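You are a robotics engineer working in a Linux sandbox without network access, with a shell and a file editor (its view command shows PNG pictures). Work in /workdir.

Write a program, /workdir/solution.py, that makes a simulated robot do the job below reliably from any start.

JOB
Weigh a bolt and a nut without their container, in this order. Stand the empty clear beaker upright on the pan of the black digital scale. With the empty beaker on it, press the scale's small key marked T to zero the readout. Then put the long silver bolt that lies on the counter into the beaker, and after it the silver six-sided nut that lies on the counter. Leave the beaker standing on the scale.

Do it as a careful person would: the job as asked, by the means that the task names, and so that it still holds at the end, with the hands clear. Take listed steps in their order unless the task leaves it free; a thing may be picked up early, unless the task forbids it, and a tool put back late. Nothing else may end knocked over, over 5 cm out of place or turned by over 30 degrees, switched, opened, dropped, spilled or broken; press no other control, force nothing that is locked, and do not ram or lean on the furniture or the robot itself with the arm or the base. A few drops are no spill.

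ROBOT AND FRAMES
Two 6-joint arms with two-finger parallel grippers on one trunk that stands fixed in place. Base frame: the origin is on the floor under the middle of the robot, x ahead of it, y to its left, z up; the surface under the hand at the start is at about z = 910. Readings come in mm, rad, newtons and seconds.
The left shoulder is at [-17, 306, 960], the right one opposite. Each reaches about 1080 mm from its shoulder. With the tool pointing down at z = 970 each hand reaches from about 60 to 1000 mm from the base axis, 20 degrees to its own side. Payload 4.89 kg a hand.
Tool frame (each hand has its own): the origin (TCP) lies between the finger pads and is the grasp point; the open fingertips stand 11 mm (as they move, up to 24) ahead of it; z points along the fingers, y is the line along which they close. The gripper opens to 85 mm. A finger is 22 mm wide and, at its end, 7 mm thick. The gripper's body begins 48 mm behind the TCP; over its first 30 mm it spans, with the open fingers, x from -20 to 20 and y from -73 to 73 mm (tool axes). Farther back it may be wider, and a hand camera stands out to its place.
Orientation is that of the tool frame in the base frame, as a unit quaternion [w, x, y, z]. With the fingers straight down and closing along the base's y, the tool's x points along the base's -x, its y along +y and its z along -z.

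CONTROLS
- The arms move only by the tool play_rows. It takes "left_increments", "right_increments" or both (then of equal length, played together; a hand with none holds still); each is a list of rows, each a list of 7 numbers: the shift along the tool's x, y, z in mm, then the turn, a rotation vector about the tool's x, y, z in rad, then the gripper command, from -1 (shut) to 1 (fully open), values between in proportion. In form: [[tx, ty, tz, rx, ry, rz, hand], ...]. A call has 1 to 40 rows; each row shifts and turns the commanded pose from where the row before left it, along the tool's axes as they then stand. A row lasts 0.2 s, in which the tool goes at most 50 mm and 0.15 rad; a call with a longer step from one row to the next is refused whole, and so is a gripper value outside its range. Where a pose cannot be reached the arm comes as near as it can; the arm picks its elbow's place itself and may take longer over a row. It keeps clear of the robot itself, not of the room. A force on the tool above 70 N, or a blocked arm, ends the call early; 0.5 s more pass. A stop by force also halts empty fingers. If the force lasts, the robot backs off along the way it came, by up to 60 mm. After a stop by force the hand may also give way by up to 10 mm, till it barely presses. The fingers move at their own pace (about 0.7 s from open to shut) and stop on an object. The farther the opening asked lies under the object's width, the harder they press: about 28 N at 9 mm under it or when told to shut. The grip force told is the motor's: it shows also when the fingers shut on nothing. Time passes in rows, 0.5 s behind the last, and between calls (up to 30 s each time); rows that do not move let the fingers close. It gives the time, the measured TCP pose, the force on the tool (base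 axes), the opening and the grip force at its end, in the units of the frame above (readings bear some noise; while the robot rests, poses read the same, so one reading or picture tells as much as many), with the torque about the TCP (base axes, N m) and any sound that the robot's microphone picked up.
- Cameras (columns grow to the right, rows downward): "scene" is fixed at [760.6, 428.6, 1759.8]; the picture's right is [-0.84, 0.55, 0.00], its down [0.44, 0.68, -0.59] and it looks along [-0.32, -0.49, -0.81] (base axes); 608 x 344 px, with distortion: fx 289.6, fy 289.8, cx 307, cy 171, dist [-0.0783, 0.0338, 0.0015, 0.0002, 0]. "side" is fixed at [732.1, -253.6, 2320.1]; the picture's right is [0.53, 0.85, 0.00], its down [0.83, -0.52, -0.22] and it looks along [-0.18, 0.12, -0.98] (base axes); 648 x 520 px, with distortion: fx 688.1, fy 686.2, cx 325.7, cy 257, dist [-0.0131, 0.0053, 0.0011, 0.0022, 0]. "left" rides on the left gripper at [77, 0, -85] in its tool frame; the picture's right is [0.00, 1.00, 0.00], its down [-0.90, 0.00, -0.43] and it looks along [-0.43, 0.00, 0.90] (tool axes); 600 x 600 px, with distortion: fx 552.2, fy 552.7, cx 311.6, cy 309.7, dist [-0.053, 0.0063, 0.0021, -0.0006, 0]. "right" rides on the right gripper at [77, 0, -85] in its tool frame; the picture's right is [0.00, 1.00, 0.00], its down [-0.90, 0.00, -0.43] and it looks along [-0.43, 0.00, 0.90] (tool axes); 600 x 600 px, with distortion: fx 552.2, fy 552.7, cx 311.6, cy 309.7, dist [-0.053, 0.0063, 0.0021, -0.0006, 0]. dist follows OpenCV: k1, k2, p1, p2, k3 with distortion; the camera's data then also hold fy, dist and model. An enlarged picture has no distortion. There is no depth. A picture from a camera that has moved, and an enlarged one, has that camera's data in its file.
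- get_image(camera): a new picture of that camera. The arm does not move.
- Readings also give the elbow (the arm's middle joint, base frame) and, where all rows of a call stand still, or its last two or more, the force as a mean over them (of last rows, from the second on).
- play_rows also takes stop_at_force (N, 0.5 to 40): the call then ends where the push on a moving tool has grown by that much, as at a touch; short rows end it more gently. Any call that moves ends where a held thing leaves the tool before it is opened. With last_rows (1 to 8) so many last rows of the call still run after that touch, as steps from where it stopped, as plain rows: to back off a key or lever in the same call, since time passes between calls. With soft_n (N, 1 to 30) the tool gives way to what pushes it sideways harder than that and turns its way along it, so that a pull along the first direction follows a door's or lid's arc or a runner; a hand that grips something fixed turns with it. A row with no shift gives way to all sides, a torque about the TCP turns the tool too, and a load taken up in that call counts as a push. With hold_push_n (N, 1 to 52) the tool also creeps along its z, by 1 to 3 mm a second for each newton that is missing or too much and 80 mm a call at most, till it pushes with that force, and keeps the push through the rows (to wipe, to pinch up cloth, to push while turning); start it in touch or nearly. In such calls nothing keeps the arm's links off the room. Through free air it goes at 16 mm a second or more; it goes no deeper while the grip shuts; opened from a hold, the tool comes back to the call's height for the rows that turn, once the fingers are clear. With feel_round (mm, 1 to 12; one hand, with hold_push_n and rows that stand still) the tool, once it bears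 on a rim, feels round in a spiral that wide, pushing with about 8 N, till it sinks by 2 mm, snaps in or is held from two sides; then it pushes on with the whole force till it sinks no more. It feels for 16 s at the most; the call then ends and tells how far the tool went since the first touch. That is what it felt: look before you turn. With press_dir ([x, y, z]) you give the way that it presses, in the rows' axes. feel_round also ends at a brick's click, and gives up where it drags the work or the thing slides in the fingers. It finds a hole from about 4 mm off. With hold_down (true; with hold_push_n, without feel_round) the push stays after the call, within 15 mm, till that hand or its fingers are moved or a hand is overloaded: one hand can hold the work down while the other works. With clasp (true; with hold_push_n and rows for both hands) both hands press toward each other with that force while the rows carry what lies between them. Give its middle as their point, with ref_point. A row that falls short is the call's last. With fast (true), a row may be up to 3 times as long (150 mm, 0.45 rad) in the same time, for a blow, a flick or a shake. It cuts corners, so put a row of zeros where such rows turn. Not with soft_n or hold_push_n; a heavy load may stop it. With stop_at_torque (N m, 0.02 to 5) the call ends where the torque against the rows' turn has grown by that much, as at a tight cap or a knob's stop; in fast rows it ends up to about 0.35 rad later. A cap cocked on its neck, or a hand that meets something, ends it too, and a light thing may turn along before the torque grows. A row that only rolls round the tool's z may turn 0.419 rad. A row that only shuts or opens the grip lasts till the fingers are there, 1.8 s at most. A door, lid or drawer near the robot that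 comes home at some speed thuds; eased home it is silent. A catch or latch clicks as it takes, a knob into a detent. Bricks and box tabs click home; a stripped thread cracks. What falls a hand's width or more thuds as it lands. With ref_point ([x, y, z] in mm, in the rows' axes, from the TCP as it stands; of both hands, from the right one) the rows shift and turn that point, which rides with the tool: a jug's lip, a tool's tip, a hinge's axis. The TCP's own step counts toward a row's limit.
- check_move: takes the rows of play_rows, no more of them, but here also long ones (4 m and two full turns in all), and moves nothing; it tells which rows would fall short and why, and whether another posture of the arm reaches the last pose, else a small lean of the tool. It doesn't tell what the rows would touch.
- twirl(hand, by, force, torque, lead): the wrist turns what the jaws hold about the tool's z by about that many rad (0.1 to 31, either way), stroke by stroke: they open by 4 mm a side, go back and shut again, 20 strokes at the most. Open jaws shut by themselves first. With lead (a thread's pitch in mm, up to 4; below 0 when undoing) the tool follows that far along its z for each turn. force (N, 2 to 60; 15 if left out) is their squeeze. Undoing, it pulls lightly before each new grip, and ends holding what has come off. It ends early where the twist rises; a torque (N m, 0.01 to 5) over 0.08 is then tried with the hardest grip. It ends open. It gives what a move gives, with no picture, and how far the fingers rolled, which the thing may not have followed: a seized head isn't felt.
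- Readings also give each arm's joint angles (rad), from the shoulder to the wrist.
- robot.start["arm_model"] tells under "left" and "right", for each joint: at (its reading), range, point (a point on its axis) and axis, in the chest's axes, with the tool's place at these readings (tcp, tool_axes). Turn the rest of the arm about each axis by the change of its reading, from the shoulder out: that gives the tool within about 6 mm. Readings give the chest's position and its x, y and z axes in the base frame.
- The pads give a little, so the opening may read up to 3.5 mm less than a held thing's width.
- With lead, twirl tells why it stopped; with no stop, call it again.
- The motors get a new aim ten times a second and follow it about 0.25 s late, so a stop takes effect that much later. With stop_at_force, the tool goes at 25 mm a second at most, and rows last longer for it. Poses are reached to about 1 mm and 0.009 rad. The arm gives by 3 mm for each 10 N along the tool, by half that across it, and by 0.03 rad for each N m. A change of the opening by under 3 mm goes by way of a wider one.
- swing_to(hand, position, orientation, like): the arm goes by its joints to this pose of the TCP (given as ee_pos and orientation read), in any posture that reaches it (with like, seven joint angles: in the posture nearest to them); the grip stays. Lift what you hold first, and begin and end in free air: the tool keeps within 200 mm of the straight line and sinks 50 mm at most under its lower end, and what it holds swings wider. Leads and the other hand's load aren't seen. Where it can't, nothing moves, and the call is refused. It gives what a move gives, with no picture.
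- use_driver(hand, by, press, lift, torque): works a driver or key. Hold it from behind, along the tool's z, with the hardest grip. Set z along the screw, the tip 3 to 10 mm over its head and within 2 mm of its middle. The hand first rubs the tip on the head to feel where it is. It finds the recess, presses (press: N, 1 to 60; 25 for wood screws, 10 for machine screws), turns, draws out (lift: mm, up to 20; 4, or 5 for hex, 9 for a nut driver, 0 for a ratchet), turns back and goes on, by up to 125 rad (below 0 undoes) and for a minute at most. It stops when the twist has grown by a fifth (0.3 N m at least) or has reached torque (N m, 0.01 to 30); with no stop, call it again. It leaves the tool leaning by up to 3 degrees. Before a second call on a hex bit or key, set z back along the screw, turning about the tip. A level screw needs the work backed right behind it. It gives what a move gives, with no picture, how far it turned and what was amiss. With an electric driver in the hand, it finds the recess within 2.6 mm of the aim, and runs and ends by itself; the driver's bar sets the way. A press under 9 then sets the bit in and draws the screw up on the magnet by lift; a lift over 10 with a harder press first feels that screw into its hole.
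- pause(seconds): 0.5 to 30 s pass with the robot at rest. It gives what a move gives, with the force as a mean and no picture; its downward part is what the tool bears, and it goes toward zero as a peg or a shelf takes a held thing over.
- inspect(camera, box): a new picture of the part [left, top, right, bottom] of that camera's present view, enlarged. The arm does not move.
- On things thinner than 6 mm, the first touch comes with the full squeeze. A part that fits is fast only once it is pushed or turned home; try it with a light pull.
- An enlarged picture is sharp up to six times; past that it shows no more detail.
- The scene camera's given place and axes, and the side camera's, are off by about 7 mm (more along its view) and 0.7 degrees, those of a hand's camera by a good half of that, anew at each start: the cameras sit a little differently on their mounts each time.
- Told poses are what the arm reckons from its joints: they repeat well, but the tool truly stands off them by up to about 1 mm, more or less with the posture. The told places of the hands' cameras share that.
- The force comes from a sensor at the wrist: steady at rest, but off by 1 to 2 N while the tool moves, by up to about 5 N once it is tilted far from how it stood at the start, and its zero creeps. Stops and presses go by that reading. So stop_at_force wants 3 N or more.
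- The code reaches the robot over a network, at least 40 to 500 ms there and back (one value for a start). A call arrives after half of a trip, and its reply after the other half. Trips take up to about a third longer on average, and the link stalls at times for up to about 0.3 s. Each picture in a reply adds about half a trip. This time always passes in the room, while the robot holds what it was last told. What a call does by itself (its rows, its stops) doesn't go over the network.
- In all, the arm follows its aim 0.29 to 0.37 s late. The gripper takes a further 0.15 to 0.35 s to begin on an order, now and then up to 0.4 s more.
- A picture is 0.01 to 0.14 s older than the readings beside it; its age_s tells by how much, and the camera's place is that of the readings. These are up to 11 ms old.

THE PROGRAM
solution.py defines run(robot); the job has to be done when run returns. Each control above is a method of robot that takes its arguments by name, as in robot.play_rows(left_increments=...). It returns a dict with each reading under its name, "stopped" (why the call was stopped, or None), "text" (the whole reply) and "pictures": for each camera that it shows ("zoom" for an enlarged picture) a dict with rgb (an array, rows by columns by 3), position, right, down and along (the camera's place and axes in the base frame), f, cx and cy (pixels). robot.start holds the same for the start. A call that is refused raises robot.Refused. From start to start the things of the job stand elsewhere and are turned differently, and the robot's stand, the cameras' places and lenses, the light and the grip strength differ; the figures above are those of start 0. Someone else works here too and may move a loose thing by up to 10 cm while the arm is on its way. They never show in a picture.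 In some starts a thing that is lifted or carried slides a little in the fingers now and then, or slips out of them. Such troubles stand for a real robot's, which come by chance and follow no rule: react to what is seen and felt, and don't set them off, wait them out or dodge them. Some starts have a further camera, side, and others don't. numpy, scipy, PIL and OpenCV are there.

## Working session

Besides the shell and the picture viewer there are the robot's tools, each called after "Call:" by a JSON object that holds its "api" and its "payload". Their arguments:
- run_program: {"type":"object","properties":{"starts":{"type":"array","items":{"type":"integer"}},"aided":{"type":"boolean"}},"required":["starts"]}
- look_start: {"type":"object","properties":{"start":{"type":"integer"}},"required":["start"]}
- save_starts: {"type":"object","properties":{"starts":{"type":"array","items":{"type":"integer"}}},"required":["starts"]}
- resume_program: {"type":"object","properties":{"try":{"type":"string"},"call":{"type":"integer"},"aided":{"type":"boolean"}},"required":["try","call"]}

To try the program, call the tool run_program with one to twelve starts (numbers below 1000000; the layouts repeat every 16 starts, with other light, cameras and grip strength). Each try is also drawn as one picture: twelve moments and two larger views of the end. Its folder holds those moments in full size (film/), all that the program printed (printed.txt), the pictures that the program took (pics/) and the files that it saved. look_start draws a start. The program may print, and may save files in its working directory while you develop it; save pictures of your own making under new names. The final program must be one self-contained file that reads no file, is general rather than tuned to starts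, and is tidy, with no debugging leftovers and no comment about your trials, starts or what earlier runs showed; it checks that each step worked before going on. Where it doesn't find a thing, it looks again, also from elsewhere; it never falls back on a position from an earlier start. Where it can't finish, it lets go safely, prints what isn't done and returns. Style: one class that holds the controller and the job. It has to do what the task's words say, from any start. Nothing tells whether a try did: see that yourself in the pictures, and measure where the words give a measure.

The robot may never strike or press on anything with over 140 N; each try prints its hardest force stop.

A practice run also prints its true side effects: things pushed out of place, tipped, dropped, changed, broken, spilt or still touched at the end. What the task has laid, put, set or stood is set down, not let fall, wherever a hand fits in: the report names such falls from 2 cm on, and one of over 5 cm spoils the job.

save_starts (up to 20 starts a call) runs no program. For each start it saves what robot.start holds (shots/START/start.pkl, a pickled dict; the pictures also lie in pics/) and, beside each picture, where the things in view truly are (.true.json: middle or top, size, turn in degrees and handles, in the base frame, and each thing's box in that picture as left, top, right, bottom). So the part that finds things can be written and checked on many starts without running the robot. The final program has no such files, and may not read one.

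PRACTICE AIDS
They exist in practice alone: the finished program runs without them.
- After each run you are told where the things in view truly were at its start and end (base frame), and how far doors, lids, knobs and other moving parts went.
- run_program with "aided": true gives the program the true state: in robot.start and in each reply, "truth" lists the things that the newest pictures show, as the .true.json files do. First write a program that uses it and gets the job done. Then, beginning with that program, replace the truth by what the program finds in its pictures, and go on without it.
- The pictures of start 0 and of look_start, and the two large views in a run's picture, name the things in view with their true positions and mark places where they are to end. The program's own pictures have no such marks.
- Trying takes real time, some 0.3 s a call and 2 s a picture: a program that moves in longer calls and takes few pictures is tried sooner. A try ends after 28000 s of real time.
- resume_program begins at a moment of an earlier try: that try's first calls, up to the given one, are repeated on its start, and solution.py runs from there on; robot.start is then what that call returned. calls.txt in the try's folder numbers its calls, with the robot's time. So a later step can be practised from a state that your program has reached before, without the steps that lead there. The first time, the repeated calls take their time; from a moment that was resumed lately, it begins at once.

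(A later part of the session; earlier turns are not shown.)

```bash
cd /workdir; ls; wc -l dev/main.py; sed -n 1,420p dev/main.py
```

```text
dev
pics
runs
shots
solution.py
start0
1151 dev/main.py
"""Weigh a bolt and a nut: beaker onto the scale, press T, bolt in, nut in.

Lengths are in mm and angles in rad, in the base frame. A pose is a pair
(place of the TCP, matrix whose columns are the tool's axes).
"""
import itertools

import cv2
import numpy as np
from scipy import ndimage, optimize
from scipy.spatial.transform import Rotation

# The robot.
SIDE = {"left": 1, "right": -1}
UPPER_ARM, FOREARM = 425.0, 392.0
WRIST_ASIDE, WRIST_LINK, WRIST_BEHIND = 134.0, 100.0, 242.0
CAMERA_PLACE = np.array([77.0, 0.0, -85.0])
CAMERA_SLANT = 0.445
OPEN = 85.0
FREE_STEP, CARRY_STEP, TURN_STEP = 45.0, 25.0, 0.14  # the most in one row
ROOM = 15.0  # clearance that the arm keeps where it can
NEAREST, WRIST_NEAREST = 295.0, 140.0  # least x of a thing to be handled, and of a wrist

# The counter, and the layers (heights over it) in which obstacles are mapped.
COUNTER = 910.0
LAYERS = np.array([0.0, 22.0, 35.0, 50.0, 70.0, 95.0, 130.0, 500.0])
OVERHANG = 32.0  # how far a tall thing's doors and handles may stand out over its foot

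# The scale. Its own axes start at the readout, x toward the pan.
SCALE_TOP = COUNTER + 18.0
SCALE_MIDDLE, SCALE_HALF, SCALE_CORNER = np.array([86.0, 0.0]), np.array([110.0, 85.0]), 18.0
PAN_MIDDLE, PAN_HALF = np.array([104.0, 0.0]), np.array([70.0, 73.0])
READOUT_HALF = np.array([12.0, 30.0])
KEY, KEY_TOP = np.array([0.5, -55.0]), SCALE_TOP + 2.5
MARKS = np.vstack([READOUT_HALF * [(-1, -1), (-1, 1), (1, 1), (1, -1)], KEY])

# The beaker.
BEAKER_RADIUS, BEAKER_HEIGHT = 35.0, 95.0
RIM_RADIUS, RIM_HEIGHT = 34.4, 93.8  # of the dark line that the rim shows
GRIP_HEIGHT = 70.0

# Per part: the limits of its outline's length and width, its least contrast, the limits
# of the opening that holds it, the fingertips' height when they close on it, and how far
# under the rim the TCP gets before the knuckles meet the glass.
PARTS = {
    "bolt": dict(length=(36, 52), width=(3, 12), contrast=0.25, held=(3, 11), tips=0.2, depth=18.5),
    "nut": dict(length=(9, 19), width=(5, 18), contrast=0.42, held=(4, 17), tips=1.0, depth=17.5),
}

TRIES = 8


class Weighing:
    """The controller and the job. A step that fails raises RuntimeError and is tried again."""

    def __init__(self, robot):
        self.robot = robot
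        self.readings = robot.start
        self.aim = {hand: self.pose(hand) for hand in SIDE}
        self.gap = dict.fromkeys(SIDE, OPEN)
        self.shoulder = {
            hand: np.add(robot.start["chest position"], robot.start["arm_model"][hand]["point"][0])
            for hand in SIDE}
        self.mount = {}  # hand -> measured shift and turn of its camera
        self.views = []  # the hand cameras' pictures so far
        self.map = self.grid((650, 0), (480, 950), 3.0)
        self.clearance = None  # per layer, each map cell's distance to an obstacle
        self.missed = []  # places that a hand set out for and did not get to
        self.scale = None  # x and y of the readout, and the scale's yaw
        self.things = {}  # name -> the latest sighting
        self.load = None  # what is in a hand
        self.beaker_stands = False
        self.pressed = False
        self.before = None  # the scale from above, before the next part goes in
        self.dropped = False

    # ---------------------------------------------------------------- the job

    def run(self):
        steps = [("find the scale", self.get_bearings),
                 ("stand the beaker on the scale", self.stand_beaker),
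                 ("zero the readout", self.zero_readout),
                 ("put the bolt into the beaker", lambda: self.put_in("bolt")),
                 ("put the nut into the beaker", lambda: self.put_in("nut"))]
        while steps and any(self.attempt(*steps[0]) for _ in range(TRIES)):
            print("Done:", steps.pop(0)[0])
        for hand in SIDE:
            self.attempt("take the hands clear", lambda: self.park(hand))
        if steps:
            print("Not done:", "; ".join(name for name, _ in steps))

    def attempt(self, name, step):
        """Run a step with empty hands, leave them empty, and tell whether it worked."""
        worked = True
        for action in (step, self.let_go):
            try:
                action()
            except (RuntimeError, self.robot.Refused) as trouble:
                print(f"Trying to {name}: {trouble}")
                worked = False
        return worked

    @staticmethod
    def require(condition, trouble):
        if not condition:
            raise RuntimeError(trouble)

    def get_bearings(self):
        """Look over the counter from its front, then calibrate both hand cameras on the scale."""
        if not self.views:
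            for hand in SIDE:
                self.look(hand, self.robot.start)
            for hand in SIDE:
                self.park(hand)
                self.look(hand)
        for hand in SIDE:
            if hand not in self.mount:
                self.make_way_for(hand)
                self.park(hand, 220.0)
                self.look(hand)
                self.calibrate(hand)

    def stand_beaker(self):
        self.locate("beaker")
        if not self.on_pan(self.things["beaker"]):
            self.carry_beaker(self.pick("beaker"))
            self.let_go()
            self.locate("beaker")
            self.require(self.on_pan(self.things["beaker"]), "the beaker is not on the pan")
        self.beaker_stands = True

    def zero_readout(self):
        hand = self.at_work()
        self.require(not self.shows_zero(self.look_at_readout(hand)) or self.pressed,
                     "the readout does not show the beaker's weight")
        key = np.append(self.from_scale(KEY), KEY_TOP + self.tip_ahead(0))
        self.set_gap(hand, 0.0)
        press = self.best_pose(hand, lambda axes: [key + (0, 0, 12), key], (0, 0.1))
        self.travel(hand, press)
        touched = self.move(hand, self.raised(press, -19), 1.5, stop_at_force=6)
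        self.pressed = self.pressed or touched
        self.move(hand, self.raised(press, 20))
        self.require(touched, "the key was not felt")
        self.require(self.shows_zero(self.look_at_readout(hand)), "the readout is not at zero")

    def put_in(self, part):
        if not self.beaker_stands:
            self.stand_beaker()
            self.before = None
        if self.before is None:
            self.before = self.overview()
        elif self.dropped and self.arrived(part, released_inside=False):
            return
        self.locate(part)
        hand = self.pick(part)
        self.dropped = True
        self.carry_part(hand)
        self.lower_into_beaker(hand, part)
        self.require(self.arrived(part, released_inside=True), f"the {part} does not show")

    def arrived(self, part, released_inside):
        """Compare the scale with how it was: is the part weighed now, and in the beaker?"""
        view = self.overview()
        was, now = self.glyphs(self.before), self.glyphs(view)
        weighed = ((was | now) & ~self.morph(was & now, cv2.MORPH_DILATE, 2)).sum() > 50
        middle = self.things["beaker"]["place"]
        grid = self.grid(middle, 170, 0.5)
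        change = self.change(self.before, view, grid, SCALE_TOP + 4)
        radius = np.linalg.norm(self.cells(grid) - middle, axis=2)
        inside = ((change > 1) & (radius < 30)).sum() * 0.5 ** 2 > 35
        if weighed and (inside or released_inside):
            self.before, self.dropped = view, False
            self.things.pop(part, None)
            return True
        for blob in self.blobs(view, grid, SCALE_TOP + 4, (change > 1) & (radius > 36), part):
            self.note(part, dict(blob, level=self.level_at(blob["place"])))
        return False

    def on_pan(self, beaker):
        off_middle = self.to_scale(beaker["place"]) - PAN_MIDDLE
        return beaker["level"] == SCALE_TOP and self.outside(off_middle, PAN_HALF) < -BEAKER_RADIUS

    # ---------------------------------------------------------------- handling things

    def pick(self, name):
        """Grasp a thing once it is seen to lie still under the hand. Returns the hand."""
        hover = 58.0 if name == "beaker" else 32.0
        for _ in range(TRIES):
            planned = self.things[name]
            hand, grasp, gap = self.plan_grasp(name, hover)
            self.make_way_for(hand)
            self.set_gap(hand, gap)
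            self.travel(hand, self.raised(grasp, hover))
            if not self.sight(name, self.look(hand)):
                self.locate(name)
            elif self.same_place(planned, self.things[name], 2.5):
                break
        else:
            raise RuntimeError(f"the {name} is not seen lying still")
        thing = self.things[name]
        grasp = (grasp[0] + np.append(thing["place"] - planned["place"], 0), grasp[1])
        try:
            self.close_on(hand, name, grasp)
        except RuntimeError:
            self.set_gap(hand, gap)
            self.move(hand, self.raised(grasp, hover), CARRY_STEP)
            raise
        (place, axes), thing = self.pose(hand), self.things[name]
        foot = axes.T @ (np.append(thing["place"], thing["level"]) - place)
        self.load = dict(name=name, hand=hand, foot=foot, width=self.width(hand))
        if name in PARTS:
            self.require(self.width(hand) < PARTS[name]["held"][1],
                         f"the {name} has to be laid in the open and taken anew")
        return hand

    def close_on(self, hand, name, grasp):
        thing = self.things[name]
        short = 0.0 if name == "beaker" else 5.0
        blocked = self.move(hand, self.raised(grasp, short), 5, stop_at_force=3.5)
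        self.require(not blocked, f"the fingers met something over the {name}")
        if name in PARTS:
            self.require(self.feel_down(hand, 11), f"no surface was felt under the {name}")
            growth = self.tip_ahead(10) - self.tip_ahead(self.gap[hand])
            self.move(hand, self.raised(self.aim[hand], PARTS[name]["tips"] + min(growth, 3.5)))
        self.sight(name, self.look(hand))
        self.require(self.same_place(thing, self.things[name], 6), f"the {name} has moved")
        low, high = (PARTS[name]["held"][0], 50) if name in PARTS else (66, 74)
        self.set_gap(hand, 0.0 if name in PARTS else 2 * BEAKER_RADIUS - 11)
        self.require(low < self.width(hand) < high, f"the fingers missed the {name}")
        if name == "beaker":
            self.sight(name, self.look(hand))

    def same_place(self, first, second, tolerance):
        turned = abs(self.wrap(first["yaw"] - second["yaw"], np.pi)) * (first["length"] > 30)
        return np.linalg.norm(first["place"] - second["place"]) < tolerance and turned < 0.15

    def plan_grasp(self, name, hover):
        """Choose hand, pose and opening; in a tight spot, first map it from other sides."""
        thing = self.things[name]
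        for yaw in (1.5, 2.6, -1.5, -2.6, None):
            choice, room = self.cheapest(self.grasps(name, hover))
            self.require(choice, f"the {name} is out of reach")
            if room > 6 or yaw is None or self.mapped(thing["place"], yaw):
                break
            self.look_at(np.append(thing["place"], thing["level"]), 330, [choice[0]], yaw)
        self.require(room > -2, f"the hand has no room at the {name}")
        return choice

    def mapped(self, place, yaw):
        """Whether a hand has already looked at this place from that side."""
        return any(np.linalg.norm(view["pose"][0][:2] - place) < 100
                   and abs(self.wrap(self.yaw_of(view["pose"]) - yaw)) < 0.3 for view in self.views)

    def grasps(self, name, hover):
        """Yield (cost, hand, opening, poses to check, choice) for each way to take a thing."""
        thing = self.things[name]
        foot = np.append(thing["place"], thing["level"])
        pan = np.append(self.from_scale(PAN_MIDDLE), SCALE_TOP)
        for hand in SIDE:
            if self.arm(hand, (pan + (0, 0, 135), self.pointing_down(0, 0.1))) is None:
                continue
            for twist, pitch in itertools.product(np.radians(np.arange(0, 360, 15)),
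                                                  (0, 0.17, -0.17, 0.35, -0.35)):
                axes = self.pointing_down(thing["yaw"] + twist, pitch)
                cost = (5 * self.effort(hand, (foot, axes)) + 80 * abs(pitch)
                        + 25 * (hand != self.at_work()))
                if name == "beaker":
                    grasp = (foot + (0, 0, GRIP_HEIGHT), axes)
                    poses = [grasp, self.raised(grasp, hover), (pan + (0, 0, 130), axes)]
                    spout_at_pad = abs(np.sin(twist)) > 0.8
                    yield cost + 40 * spout_at_pad, hand, OPEN, poses, (hand, grasp, OPEN)
                    continue
                for extra, gap, shift in self.part_grips(thing, twist):
                    corner = np.array([np.clip(25 * pitch, -7, 7), 0, self.tip_ahead(gap)])
                    place = foot - axes @ (corner + (shift, 0, 0))
                    place[2] = foot[2] - (axes @ (10 * np.sign(pitch), 0, corner[2]))[2]
                    poses = [(place, axes), self.raised((place, axes), hover)]
                    if abs(corner[0] + shift) < 9 and shift * pitch >= 0:
                        yield cost + extra, hand, gap, poses, (hand, (place, axes), gap)

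    def part_grips(self, thing, twist):
        """Yield (cost, opening, shift along the pad) for pads turned by twist against a part."""
        askew = abs(self.wrap(twist, thing["period"]))
        if thing["length"] < 30:
            cost, gap = 50 * askew, 30.0
        elif askew < 0.6:
            cost, gap = 100 * askew, 26.0 + 18 * askew
        elif askew > 1.5:
            cost, gap = 90.0, 62.0
        else:
            return
        for tight, shift in itertools.product((0, 8), (0, 7, -7)):
            yield cost + 1.5 * tight + 2.5 * abs(shift), gap - tight, shift

    def carry_beaker(self, hand):
        """Carry it low and in stages, watching that it has not sunk in the fingers."""
        axes = self.aim[hand][1]
        route = self.beaker_route(hand)
        apart = self.off_scale(route) - BEAKER_RADIUS
        near, over = np.argmax(apart < 15), np.argmax(apart < -12)
        stops = {*range(40, near - 15, 40), near, over, len(route) - 1} - {0}
        sunk, here = 0.0, 0
        for stop in sorted(stops):
            foot = COUNTER + 14 if stop <= near else SCALE_TOP + 12
            height = foot + GRIP_HEIGHT + sunk
            if here == 0 or here <= near:
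                self.move(hand, (np.append(route[here], height), axes), 10)
            sunk = self.beaker_sunk(hand)
            if here > near and self.aim[hand][0][2] - GRIP_HEIGHT - sunk < SCALE_TOP - 5:
                self.move(hand, (np.append(route[near], self.aim[hand][0][2]), axes), 10)
                raise RuntimeError("the beaker slid down beside the scale")
            if here <= near:
                self.require(sunk < 10, "the beaker slid in the fingers")
                height = foot + GRIP_HEIGHT + sunk
                self.move(hand, (np.append(route[here], height), axes), 10)
            self.move(hand, (np.append(route[stop], self.aim[hand][0][2]), axes), CARRY_STEP)
            here = stop

    def beaker_route(self, hand):
        """Points 5 mm apart from the beaker to the pan, straight or round a corner."""
        (x, y, z), axes = self.aim[hand]
        goal = self.from_scale(PAN_MIDDLE)
        corners = [goal, (x - 50, y), (x, goal[1]), (x - 50, (y + goal[1]) / 2),
                   (x - 50, goal[1]), (goal[0], y)]
        options = []
        for corner in corners:
            legs = [np.linspace(a, b, int(np.linalg.norm(np.subtract(a, b)) / 5) + 1, False)
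                    for a, b in (((x, y), corner), (corner, goal))]
            route = np.vstack(legs + [goal])
            poses = [(np.append(point, z + 14), axes) for point in route[:3:-4]]
            options.append((len(route) / 5, hand, self.width(hand), poses, route))
        route, room = self.cheapest(options)
        self.require(room > -2, "there is no free way to the scale")
        return route

    def beaker_sunk(self, hand):
        """How far the rim is now under where it was grasped."""
        view, (place, axes) = self.look(hand), self.pose(hand)
        rim = place + axes @ self.load["foot"] + (0, 0, RIM_HEIGHT)
        score, sunk = max((self.find_rim(view, rim, 0.5, rim[2] - sunk)["score"], sunk)
                          for sunk in np.arange(-14.0, 44.0))
        self.require(score > 0.15, "the beaker is not seen in the hand")
        return abs(sunk)

    def carry_part(self, hand):
        """Carry it low to the side of the scale, and only there lift it over the rim."""
        self.move(hand, self.raised(self.aim[hand], 32), 15)
        middle = self.things["beaker"]["place"]
        over = np.append(middle, SCALE_TOP + BEAKER_HEIGHT + self.tip_ahead(10) + 16)
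        here = self.to_scale(self.aim[hand][0][:2]) - PAN_MIDDLE
        side = np.copysign(1, here[1])
        goal = self.best_pose(hand, lambda axes: [over], (0, 0.1), self.scale[2] - side * np.pi / 2)
        if np.linalg.norm(here) > 125:
            beside = np.append(self.from_scale(PAN_MIDDLE + (0, side * 125)), COUNTER + 58)
            if self.room(hand, (beside, goal[1])) > ROOM / 2:
                self.travel(hand, (beside, goal[1]))
        self.travel(hand, goal)

    def lower_into_beaker(self, hand, part):
        """Go in as deep as the hand fits, and open only as far as it takes to let go."""
        over = self.aim[hand]
        for shift in (0, 6, -6):
            self.beaker_stands = (self.sight("beaker", self.look(hand))
                                  and self.on_pan(self.things["beaker"]))
            self.require(self.beaker_stands, "the beaker is no longer seen on the pan")
            offset = over[1] @ (self.load["foot"][0] / 2 + shift, 0, 0)
            over = (np.append(self.things["beaker"]["place"] - offset[:2], over[0][2]), over[1])
            self.move(hand, over, 10)
            deepest = SCALE_TOP + BEAKER_HEIGHT - PARTS[part]["depth"]
            if self.move(hand, self.raised(over, deepest - over[0][2]), 5, stop_at_force=3):
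                self.move(hand, self.raised(self.aim[hand], 1.5))
            if self.aim[hand][0][2] < deepest + 6:
                self.load = None
                self.set_gap(hand, self.width(hand) + 4.5)
            self.move(hand, over, 15)
            if self.load is None:
                return
        raise RuntimeError(f"the {part} does not pass the rim")

    def let_go(self):
        """Set down whatever is held: the beaker where it is, a part on a free spot."""
        if self.load is None:
            return
        name, hand = self.load["name"], self.load["hand"]
        try:
            if name in PARTS:
                self.move(hand, self.raised(self.aim[hand], 25), 15)
                spot = np.append(self.free_spot(hand), COUNTER + 50)
                self.travel(hand, self.best_pose(hand, lambda axes: [spot], (0, 0.17)))
            self.feel_down(hand, 45)
        finally:
            self.load = None
            self.put_at(name, self.aim[hand][0][:2])
        self.set_gap(hand, min(self.width(hand) + 16, OPEN))
        self.move(hand, self.raised(self.aim[hand], 58), 15)

    def feel_down(self, hand, depth):
        return self.move(hand, self.raised(self.aim[hand], -depth), 1.5, stop_at_force=3)

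    # ---------------------------------------------------------------- looking for things

    def look(self, camera, reply=None):
        """Take a picture, free it of distortion, and keep it for the map if a hand took it."""
        picture = (reply or self.robot.get_image(camera=camera))["pictures"][camera]
        lens = np.array([[picture["f"], 0, picture["cx"]],
                         [0, picture.get("fy", picture["f"]), picture["cy"]], [0, 0, 1.0]])
        distortion = np.array(picture.get("dist", np.zeros(5)), float)
        view = dict(camera=camera, lens=lens, place=np.array(picture["position"], float),
                    axes=np.column_stack([picture["right"], picture["down"], picture["along"]]),
                    rgb=cv2.undistort(np.asarray(picture["rgb"], np.uint8), lens, distortion))
        if camera in SIDE:
            view.update(pose=self.pose(camera), aim=self.aim[camera], gap=self.width(camera))
            self.views.append(view)
            self.classify(view)
            self.clearance = None
        return view

    def look_at(self, point, distance, hands=SIDE, yaw=None, pitches=(0, 0.2, 0.45)):
        """Bring a hand camera to that distance from a point and take a picture, if one can."""
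        options = []
```

```bash
cd /workdir; sed -n 420,820p dev/main.py
```

```text
        options = []
        for hand, turn, pitch in itertools.product(hands, np.radians(range(0, 360, 20)), pitches):
            axes = self.pointing_down((yaw or 0) + turn, pitch)
            along = axes @ (-np.sin(CAMERA_SLANT), 0, np.cos(CAMERA_SLANT))
            pose = (point - distance * along - axes @ CAMERA_PLACE, axes)
            hidden = self.distances(point - np.outer((40, 70, 100, 130), along)).min() < 8
            cost = (4 * self.effort(hand, pose) + (4 if yaw is None else 40) * abs(self.wrap(turn))
                    + 80 * abs(pitch) + 60 * hidden + 15 * (hand != self.at_work())
                    + 0.05 * np.linalg.norm(point - self.shoulder[hand]))
            options.append((cost, hand, OPEN, [pose], (hand, pose)))
        choice, room = self.cheapest(options)
        return self.look_from(*choice) if room > ROOM / 2 else None

    def look_from(self, hand, pose):
        self.make_way_for(hand)
        self.travel(hand, pose)
        self.set_gap(hand, OPEN)
        return self.look(hand)

    def look_at_readout(self, hand):
        view = self.look_at(np.append(self.scale[:2], SCALE_TOP), 260, [hand], self.scale[2])
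        self.require(view and self.find_readout(view, self.scale), "the readout is not seen")
        self.scale = view["scale"]
        return view

    def overview(self):
        """The scale from straight over the beaker, always from the same pose."""
        if self.before:
            views = [self.look_from(self.before["camera"], self.before["aim"])]
        else:
            point = np.append(self.things["beaker"]["place"], SCALE_TOP + BEAKER_HEIGHT)
            views = (self.look_at(point, 215, [hand], self.scale[2] + turn, [-CAMERA_SLANT])
                     for hand in SIDE for turn in np.pi / 2 * SIDE[hand] * np.array([-1, 0, 1]))
        for view in views:
            if view and self.find_readout(view, self.scale, with_key=False):
                return view
        raise RuntimeError("the readout is not seen from above")

    def calibrate(self, hand):
        """Find how the camera sits on the hand, from views of the readout and the key."""
        for guess in self.scale_guesses():
            first = self.look_at(np.append(guess[:2], SCALE_TOP), 360, [hand])
            if first and self.find_readout(first, guess):
                break
        else:
            raise RuntimeError("the scale is not seen")
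        self.scale, views = first["scale"], [first]
        point = np.append(self.from_scale(KEY / 3), SCALE_TOP)
        for yaw in np.array([1.0, -1.0, 0.5, -0.5]) * SIDE[hand]:
            view = self.look_at(point, 245, [hand], yaw)
            if view and self.find_readout(view, self.scale):
                views.append(view)
            if len(views) == 3:
                break
        self.require(len(views) == 3, "the readout is seen from too few sides")

        def misfit(values):
            mount, marks = values[:6], values[6:8] + MARKS @ self.turn(values[8]).T
            errors = [mount[:3] / 5, mount[3:] / 0.008]
            for view in views:
                off = np.vstack([self.to_plane(view, view["marks"][:4], SCALE_TOP, mount),
                                 self.to_plane(view, view["marks"][4:], KEY_TOP, mount)]) - marks
                errors += [off.mean(axis=0) / 0.5, (off - off.mean(axis=0)).ravel() / 0.3]
            return np.concatenate(errors)

        fit = optimize.least_squares(misfit, np.append(np.zeros(6), self.scale), x_scale="jac")
        self.require(np.abs(fit.fun[6:]).max() < 5, "the views of the scale disagree")
        self.mount[hand], self.scale, self.clearance = fit.x[:6], fit.x[6:], None

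    def scale_guesses(self):
        if self.scale is not None:
            yield self.scale
        fixed = (self.look(camera) for camera in self.robot.start["pictures"] if camera not in SIDE)
        for view in itertools.chain(fixed, self.views[:6], self.sweep((500, 0))):
            score, guess = self.spot_scale(view)
            if score > 0.15:
                yield guess

    def locate(self, name):
        """Follow hints, from where it last was on, till a close look bears one out."""
        height = BEAKER_HEIGHT if name == "beaker" else 0.0
        checked = []
        for hint in self.hints(name):
            for _ in range(2):
                if sum(np.linalg.norm(hint["place"] - place) < 15 for place in checked) > 1:
                    break
                checked.append(hint["place"])
                view = self.look_at(np.append(hint["place"], hint["level"] + height), 290 - height / 2)
                found = self.detect(name, view) if view else []
                if not found:
                    break
                if np.linalg.norm(found[0]["place"] - hint["place"]) < 12:
                    return self.note(name, found[0])
                hint = found[0]
        raise RuntimeError(f"the {name} is not found")

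    def hints(self, name):
        last = self.things.get(name)
        if last:
            yield last
        earlier = [view for view in self.views[::-1] if not last and view["place"][2] > COUNTER + 320]
        for view in itertools.chain(earlier, self.sweep(last["place"] if last else (800, 150))):
            yield from self.detect(name, view)

    def sweep(self, near):
        """Views of the whole counter, nearest first; then of the pan round the beaker."""
        spots = sorted(itertools.product((480, 760), range(-700, 701, 280)),
                       key=lambda spot: np.linalg.norm(np.subtract(spot, near)))
        looks = [((*spot, COUNTER), 450, None) for spot in spots]
        if self.beaker_stands:
            middle = self.things["beaker"]["place"]
            looks[2:2] = [((*middle - self.turn(yaw) @ (50, 0), SCALE_TOP), 290, yaw)
                          for yaw in (-2.4, -1.2, 0.0, 1.2, 2.4) if self.dropped]
        for point, distance, yaw in looks:
            view = self.look_at(np.array(point), distance, yaw=yaw)
            if view:
                yield view

    def sight(self, name, view):
        """Note where a thing is, if the view shows it."""
        found = self.detect(name, view)
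        if found:
            self.note(name, found[0])
        return bool(found)

    def note(self, name, sighting):
        self.things[name], self.clearance = sighting, None
        for view in self.views:
            view.setdefault("beaker", self.things["beaker"])

    def detect(self, name, view):
        """What looks like that thing on the counter or the scale, the likeliest first."""
        found = []
        for level in (COUNTER, SCALE_TOP) if name == "beaker" or self.dropped else (COUNTER,):
            z = level + (RIM_HEIGHT if name == "beaker" else 4)
            middle = self.to_plane(view, view["lens"][None, :2, 2], z)[0]
            height = view["place"][2] - z
            reach, cell = 0.8 * height, max(height / 450, 0.4)
            if name == "beaker":
                rim = self.find_rim(view, middle, reach, z, cell)
                if rim["score"] > (0.4 if level == COUNTER else 0.31):
                    found.append(dict(rim, level=level))
            else:
                grid = self.grid(middle, reach, cell)
                found += [dict(blob, level=level, score=-np.linalg.norm(blob["place"] - middle))
                          for blob in self.blobs(view, grid, z, self.specks(view, grid, level), name)]
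        found = [thing for thing in found
                 if thing["level"] == self.level_at(thing["place"]) and thing["place"][0] > NEAREST]
        return sorted(found, key=lambda thing: -thing["score"])

    # ---------------------------------------------------------------- reading pictures

    @staticmethod
    def colour(rgb):
        """Lightness, warmth and tint on a log scale, so that shade changes only the first."""
        mix = np.float32([[1 / 3, 1, 1], [1 / 3, 0, -1.6], [1 / 3, -1, 0.6]])
        return np.log(np.float32(rgb) + 10) @ mix

    @staticmethod
    def lightness(rgb):
        return np.log(rgb.mean(axis=2, dtype=np.float32) + 10)

    @staticmethod
    def slope(image):
        """The gradient per cell, as a complex number."""
        return (ndimage.sobel(image, 1) + 1j * ndimage.sobel(image, 0)) / 8

    @staticmethod
    def morph(image, operation, radius):
        disc = cv2.getStructuringElement(cv2.MORPH_ELLIPSE, (2 * round(radius) + 1,) * 2)
        if image.dtype == bool:
            return cv2.morphologyEx(np.uint8(image), operation, disc) > 0
        return cv2.morphologyEx(image, operation, disc)

    def classify(self, view):
        """Mark the pixels that show the bare counter and those that show something black."""
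        colour, unhidden = self.colour(cv2.medianBlur(view["rgb"], 5)), self.unhidden(view)
        sample = colour[unhidden][::37]
        view["wood"] = np.median(sample[sample[:, 0] > np.percentile(sample[:, 0], 90) - 0.45], 0)
        woods = [other["wood"] for other in self.views if other["camera"] == view["camera"]]
        light, warmth, tint = cv2.split(colour - np.median(woods, axis=0))
        bare = (light > -0.9) & (np.abs(warmth) < 0.12) & (np.abs(tint) < 0.07)
        labels, _ = ndimage.label((cv2.medianBlur(np.uint8(bare), 7) > 0) & unhidden)
        pixel = (view["place"][2] - COUNTER) / view["lens"][0, 0]
        large = np.bincount(labels.ravel()) * pixel ** 2 > 50 ** 2
        view["bare"] = large[labels] & (labels > 0)
        view["black"] = (light < -1.0) & (warmth < 0) & unhidden

    def unhidden(self, view):
        """The pixels that the camera's own fingers do not cover."""
        hulls = []
        if view["camera"] in SIDE:
            (place, axes), inner, tip = view["pose"], view["gap"] / 2, self.tip_ahead(view["gap"])
            slack = 1.5 if view["camera"] in self.mount else 8.0
            for side, (thick, wide, front, back) in itertools.product(
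                    (-1, 1), ((11, 14, 0, 40), (20, 40, 38, 70))):
                box = itertools.product((-thick - slack, thick + slack),
                                        (side * (inner - slack), side * (inner + wide + slack)),
                                        (tip - front + slack, tip - back))
                hulls.append(place + np.array(list(box)) @ axes.T)
        return ~self.covered(view, hulls)

    def covered(self, view, hulls):
        mask = np.zeros(view["rgb"].shape[:2], np.uint8)
        for points in hulls:
            cv2.fillConvexPoly(mask, cv2.convexHull(np.int32(self.to_pixels(view, points))), 1)
        return mask > 0

    def spot_scale(self, view):
        """The best match, and its score, for a dark slab with a light window in one end."""
        grid = self.grid((650, 0), (480, 800), 4.0)
        light = self.lightness(self.flatten(view, grid, SCALE_TOP))
        seen = np.float32(self.flatten(view, grid, SCALE_TOP, self.unhidden(view)))
        offsets = self.cells(self.grid((0, 0), 152, 4.0))

        def mean(image, zone):
            return cv2.filter2D(image, -1, np.float32(zone / zone.sum()))

        matches = []
        for yaw in np.radians(range(-180, 180, 10)):
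            local = offsets @ self.turn(yaw)
            edge = self.outside(local, SCALE_HALF, SCALE_CORNER)
            window = self.outside(local + SCALE_MIDDLE, READOUT_HALF)
            around = (edge > 8) & (edge < 22)
            ground = mean(light, around)
            uneven = np.sqrt(np.maximum(mean(light ** 2, around) - ground ** 2, 0))
            darker = ground - mean(light, (edge > -12) & (edge < 0))
            lighter = mean(light, window < -2) - mean(light, (window > 2) & (window < 10))
            score = np.sqrt(np.maximum(darker, 0) * np.maximum(lighter, 0)) - uneven
            _, top, _, cell = cv2.minMaxLoc(score * (mean(seen, edge < 0) > 0.8))
            readout = self.on_grid(grid, cell) - self.turn(yaw) @ SCALE_MIDDLE
            matches.append((top, np.append(readout, yaw)))
        return max(matches, key=lambda match: match[0])

    def find_readout(self, view, near, with_key=True):
        """Find the light window and the key's mark beside it, and note them in the view."""
        cell = 0.3
        grid = self.grid(near, 130, cell)
        grey = self.flatten(view, grid, SCALE_TOP).mean(axis=2, dtype=np.float32)
        grey = cv2.GaussianBlur(grey, (0, 0), 1)
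        seen = self.flatten(view, grid, SCALE_TOP, self.unhidden(view))
        dark, light = np.percentile(grey[seen], (8, 92))
        for share in (0.45, 0.3, 0.6):
            bright = np.uint8((grey > dark + share * (light - dark)) & seen)
            outlines = cv2.findContours(bright, cv2.RETR_LIST, cv2.CHAIN_APPROX_SIMPLE)[0]
            boxes = [cv2.minAreaRect(outline) for outline in outlines]
            windows = [box for box in boxes
                       if np.abs(np.sort(box[1]) * cell / 2 / READOUT_HALF - 1).max() < 0.12]
            keys = [self.on_grid(grid, box[0]) for box in boxes
                    if min(box[1]) * cell > 5 and max(box[1]) * cell < 13]
            keys += [] if with_key else [self.from_scale(KEY)]
            for window, key, flip in itertools.product(windows, keys, (0, 180)):
                middle, (first, second) = self.on_grid(grid, window[0]), window[1]
                yaw = self.wrap(np.radians(window[2] + 90 * (first > second) + flip))
                marks = middle + MARKS @ self.turn(yaw).T
                if np.linalg.norm(key - marks[4]) < 6:
                    corners = self.on_grid(grid, cv2.boxPoints(window))
                    order = np.linalg.norm(marks[:4, None] - corners, axis=2).argmin(axis=1)
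                    marks = np.insert(np.vstack([corners[order], key]), 2, SCALE_TOP, axis=1)
                    view.update(scale=np.append(middle, yaw), marks=self.to_pixels(view, marks))
                    return True
        return False

    def glyphs(self, view):
        """The dark figures of the readout; the text runs from the last row to the first."""
        grid = self.grid(view["scale"], READOUT_HALF - 0.9, 0.3, view["scale"][2])
        grey = cv2.cvtColor(self.flatten(view, grid, SCALE_TOP), cv2.COLOR_RGB2GRAY)
        return cv2.GaussianBlur(grey, (0, 0), 1) < np.percentile(grey, (2, 70)).mean()

    def shows_zero(self, view):
        """Whether a single figure stands before the unit, with one hole nearly its own height."""
        labels, _ = ndimage.label(self.glyphs(view))
        signs = [labels[box] == index for index, box in enumerate(ndimage.find_objects(labels), 1)]
        signs = [sign for sign in signs if sign.sum() > 40 and min(sign.shape) > 3]
        if len(signs) != 2:
            return False
        holes = ndimage.find_objects(ndimage.label(ndimage.binary_fill_holes(signs[1]) ^ signs[1])[0])
        return any(hole[1].stop - hole[1].start > 0.5 * signs[1].shape[1] for hole in holes)

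    def find_rim(self, view, near, reach, z, cell=0.5):
        """The best match for a thin dark ring at height z; its yaw is the way of the spout."""
        grid = self.grid(near, reach + 44, cell)
        light = self.lightness(self.flatten(view, grid, z))
        light = cv2.GaussianBlur(light, (0, 0), max(0.4 / cell, 0.6))
        seen = np.float32(self.flatten(view, grid, z, self.unhidden(view)))
        dark = np.minimum(self.morph(light, cv2.MORPH_BLACKHAT, 2.5 / cell) / 0.25, 1) * seen
        slope = self.slope(light) / cell
        edges = slope ** 2 / (np.abs(slope) ** 2 + 0.06 ** 2) * seen
        ray = self.cells(self.grid((0, 0), 42, cell)) @ (1, 1j)
        off, radial = np.abs(ray) - RIM_RADIUS, np.exp(2j * np.angle(ray))

        def mean(image, band, weight=1.0):
            band = np.float32(band / band.sum())
            return (cv2.filter2D(np.float32(image), -1, np.float32(band * weight))
                    / np.maximum(cv2.filter2D(seen, -1, band), 0.35))

        line, beside, wide = (np.exp(-x ** 2) for x in (off / 0.9, np.abs(off) - 4, off / 1.5))
        match = (mean(dark, line) - mean(dark, beside)
                 + mean(edges.real, wide, radial.real) + mean(edges.imag, wide, radial.imag)) / 2
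        edge = round(44 / cell)
        _, score, _, best = cv2.minMaxLoc(match[edge:-edge, edge:-edge])
        column, row = np.add(best, edge)
        yaws, fan = np.radians(range(0, 360, 3)), np.radians(range(-12, 13, 2))

        def darkness(radius):
            arc = radius / cell * np.exp(1j * (yaws[:, None] + fan))
            return ndimage.map_coordinates(dark, [row + arc.imag, column + arc.real], order=1)

        spout = darkness(RIM_RADIUS + 4.2 - 9 * np.abs(fan)) - 0.5 * darkness(RIM_RADIUS)
        return dict(place=self.on_grid(grid, (column, row)), score=score, length=0.0,
                    yaw=yaws[spout.mean(axis=1).argmax()])

    def specks(self, view, grid, level):
        """The cells that may show silver: colder than the wood, or newly light on the pan."""
        cell = grid[0][0, 0]
        if level == SCALE_TOP:
            printed = self.morph(self.light_on_pan(self.before, grid), cv2.MORPH_DILATE, 3 / cell)
            return self.light_on_pan(view, grid) & ~printed
        warmth = self.colour(self.flatten(view, grid, level + 4))[..., 1]
        warmth = cv2.GaussianBlur(warmth, (0, 0), max(0.6 / cell, 0.8))
        bare = np.float32(self.flatten(view, grid, level + 4, view["bare"]))
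        window = (round(60 / cell),) * 2
        wood = ((cv2.blur(warmth * bare, window) + 0.05 * view["wood"][1])
                / (cv2.blur(bare, window) + 0.05))
        return warmth < wood - 0.08

    def light_on_pan(self, view, grid):
        light = cv2.GaussianBlur(self.lightness(self.flatten(view, grid, SCALE_TOP + 4)), (0, 0), 1.5)
        seen = self.flatten(view, grid, SCALE_TOP + 4, ~self.behind_glass(view))
        return ((self.morph(light, cv2.MORPH_TOPHAT, 10 / grid[0][0, 0]) > 0.35)
                & seen & (self.off_scale(self.cells(grid)) < -4))

    def behind_glass(self, view):
        beaker = view.get("beaker", self.things["beaker"])
        return self.covered(view, [[(*beaker["place"] + self.turn(yaw) @ (BEAKER_RADIUS + 1, 0), z)
                                    for yaw in np.radians(range(0, 360, 15))
                                    for z in beaker["level"] + np.array([0, BEAKER_HEIGHT])]])

    def change(self, before, view, grid, z):
        """How much each cell differs between two views from one pose; over 1 is clear."""
        was, now = (cv2.GaussianBlur(self.colour(self.flatten(each, grid, z)), (0, 0), 1.2)
                    for each in (before, view))
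        now -= np.median(now - was, axis=(0, 1))
        off = now - np.clip(now, self.morph(was, cv2.MORPH_ERODE, 2),
                            self.morph(was, cv2.MORPH_DILATE, 2))
        seen = self.flatten(view, grid, z, self.unhidden(view))
        return np.hypot(off[..., 0] / 0.18, off[..., 1] / 0.1) * seen

    def blobs(self, view, grid, z, mask, part):
        """The patches of a mask that have a part's size; a pad fits along their yaw."""
        cell, limits = grid[0][0, 0], PARTS[part]
        light = cv2.GaussianBlur(self.lightness(self.flatten(view, grid, z)), (0, 0), 0.5 / cell)
        slope = self.slope(light)
        seen = self.flatten(view, grid, z, self.unhidden(view) & ~self.behind_glass(view))
        labels, _ = ndimage.label(self.morph(mask, cv2.MORPH_CLOSE, 1.0 / cell))
        areas = np.bincount(labels.ravel()) * cell ** 2
        found = []
        for index in np.flatnonzero((areas > 45) & (areas < 700)):
            points = self.on_grid(grid, np.argwhere(labels == index)[:, ::-1])
            axis = np.linalg.eigh(np.cov(points.T))[1][:, 1]
            yaw, period = np.arctan2(axis[1], axis[0]), np.pi
            low, high = np.percentile(points @ self.turn(yaw), (1, 99), axis=0)
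            place, (length, width) = self.turn(yaw) @ (low + high) / 2, high - low
            patch = self.morph(labels == index, cv2.MORPH_DILATE, 1.5 / cell)
            if not (limits["length"][0] < length < limits["length"][1]
                    and limits["width"][0] < width < limits["width"][1] and seen[patch].all()
                    and np.ptp(np.percentile(light[patch], (3, 97))) > limits["contrast"]):
                continue
            if part == "nut":
                ways, weights = np.angle(slope[patch]), np.abs(slope[patch]) ** 2
                six, four = (np.sum(weights * np.exp(1j * fold * ways)) for fold in (6, 4))
                if abs(six) > abs(four):
                    yaw, period = np.angle(six) / 6 + np.pi / 2, np.pi / 3
            found.append(dict(place=place, yaw=yaw, period=period, length=length))
        return found

    # ---------------------------------------------------------------- obstacles

    def build_map(self):
        """Space is free where a camera has seen the counter through it, and above that.

        What is left counts as an obstacle; only large black ones reach into the top layer.
        The scale and the beaker are left out, since their shapes are known.
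        """
        cells, cell = self.cells(self.map), self.map[0][0, 0]

        def anywhere(mask, height):
            return np.any([self.flatten(view, self.map, COUNTER + height, view[mask])
                           for view in self.views if view["place"][2] > COUNTER + height + 30], 0)

        free, black = anywhere("bare", 0), anywhere("black", 0)
        free |= cells[..., 0] < NEAREST + 55
        if self.scale is not None:
            apart = self.off_scale(cells)
            free |= (apart < 5) | ((apart < 35) & black)
        for name, thing in self.things.items():
            local = (cells - thing["place"]) @ self.turn(thing["yaw"])
            half = {"beaker": (42, 42), "bolt": (28, 8), "nut": (12, 12)}[name]
            free |= self.outside(local, np.array(half), half[1]) < 0
        tall = self.morph(black & ~free, cv2.MORPH_CLOSE, 9 / cell)
        tall = ndimage.binary_propagation(self.morph(tall, cv2.MORPH_ERODE, 30 / cell), mask=tall)
```

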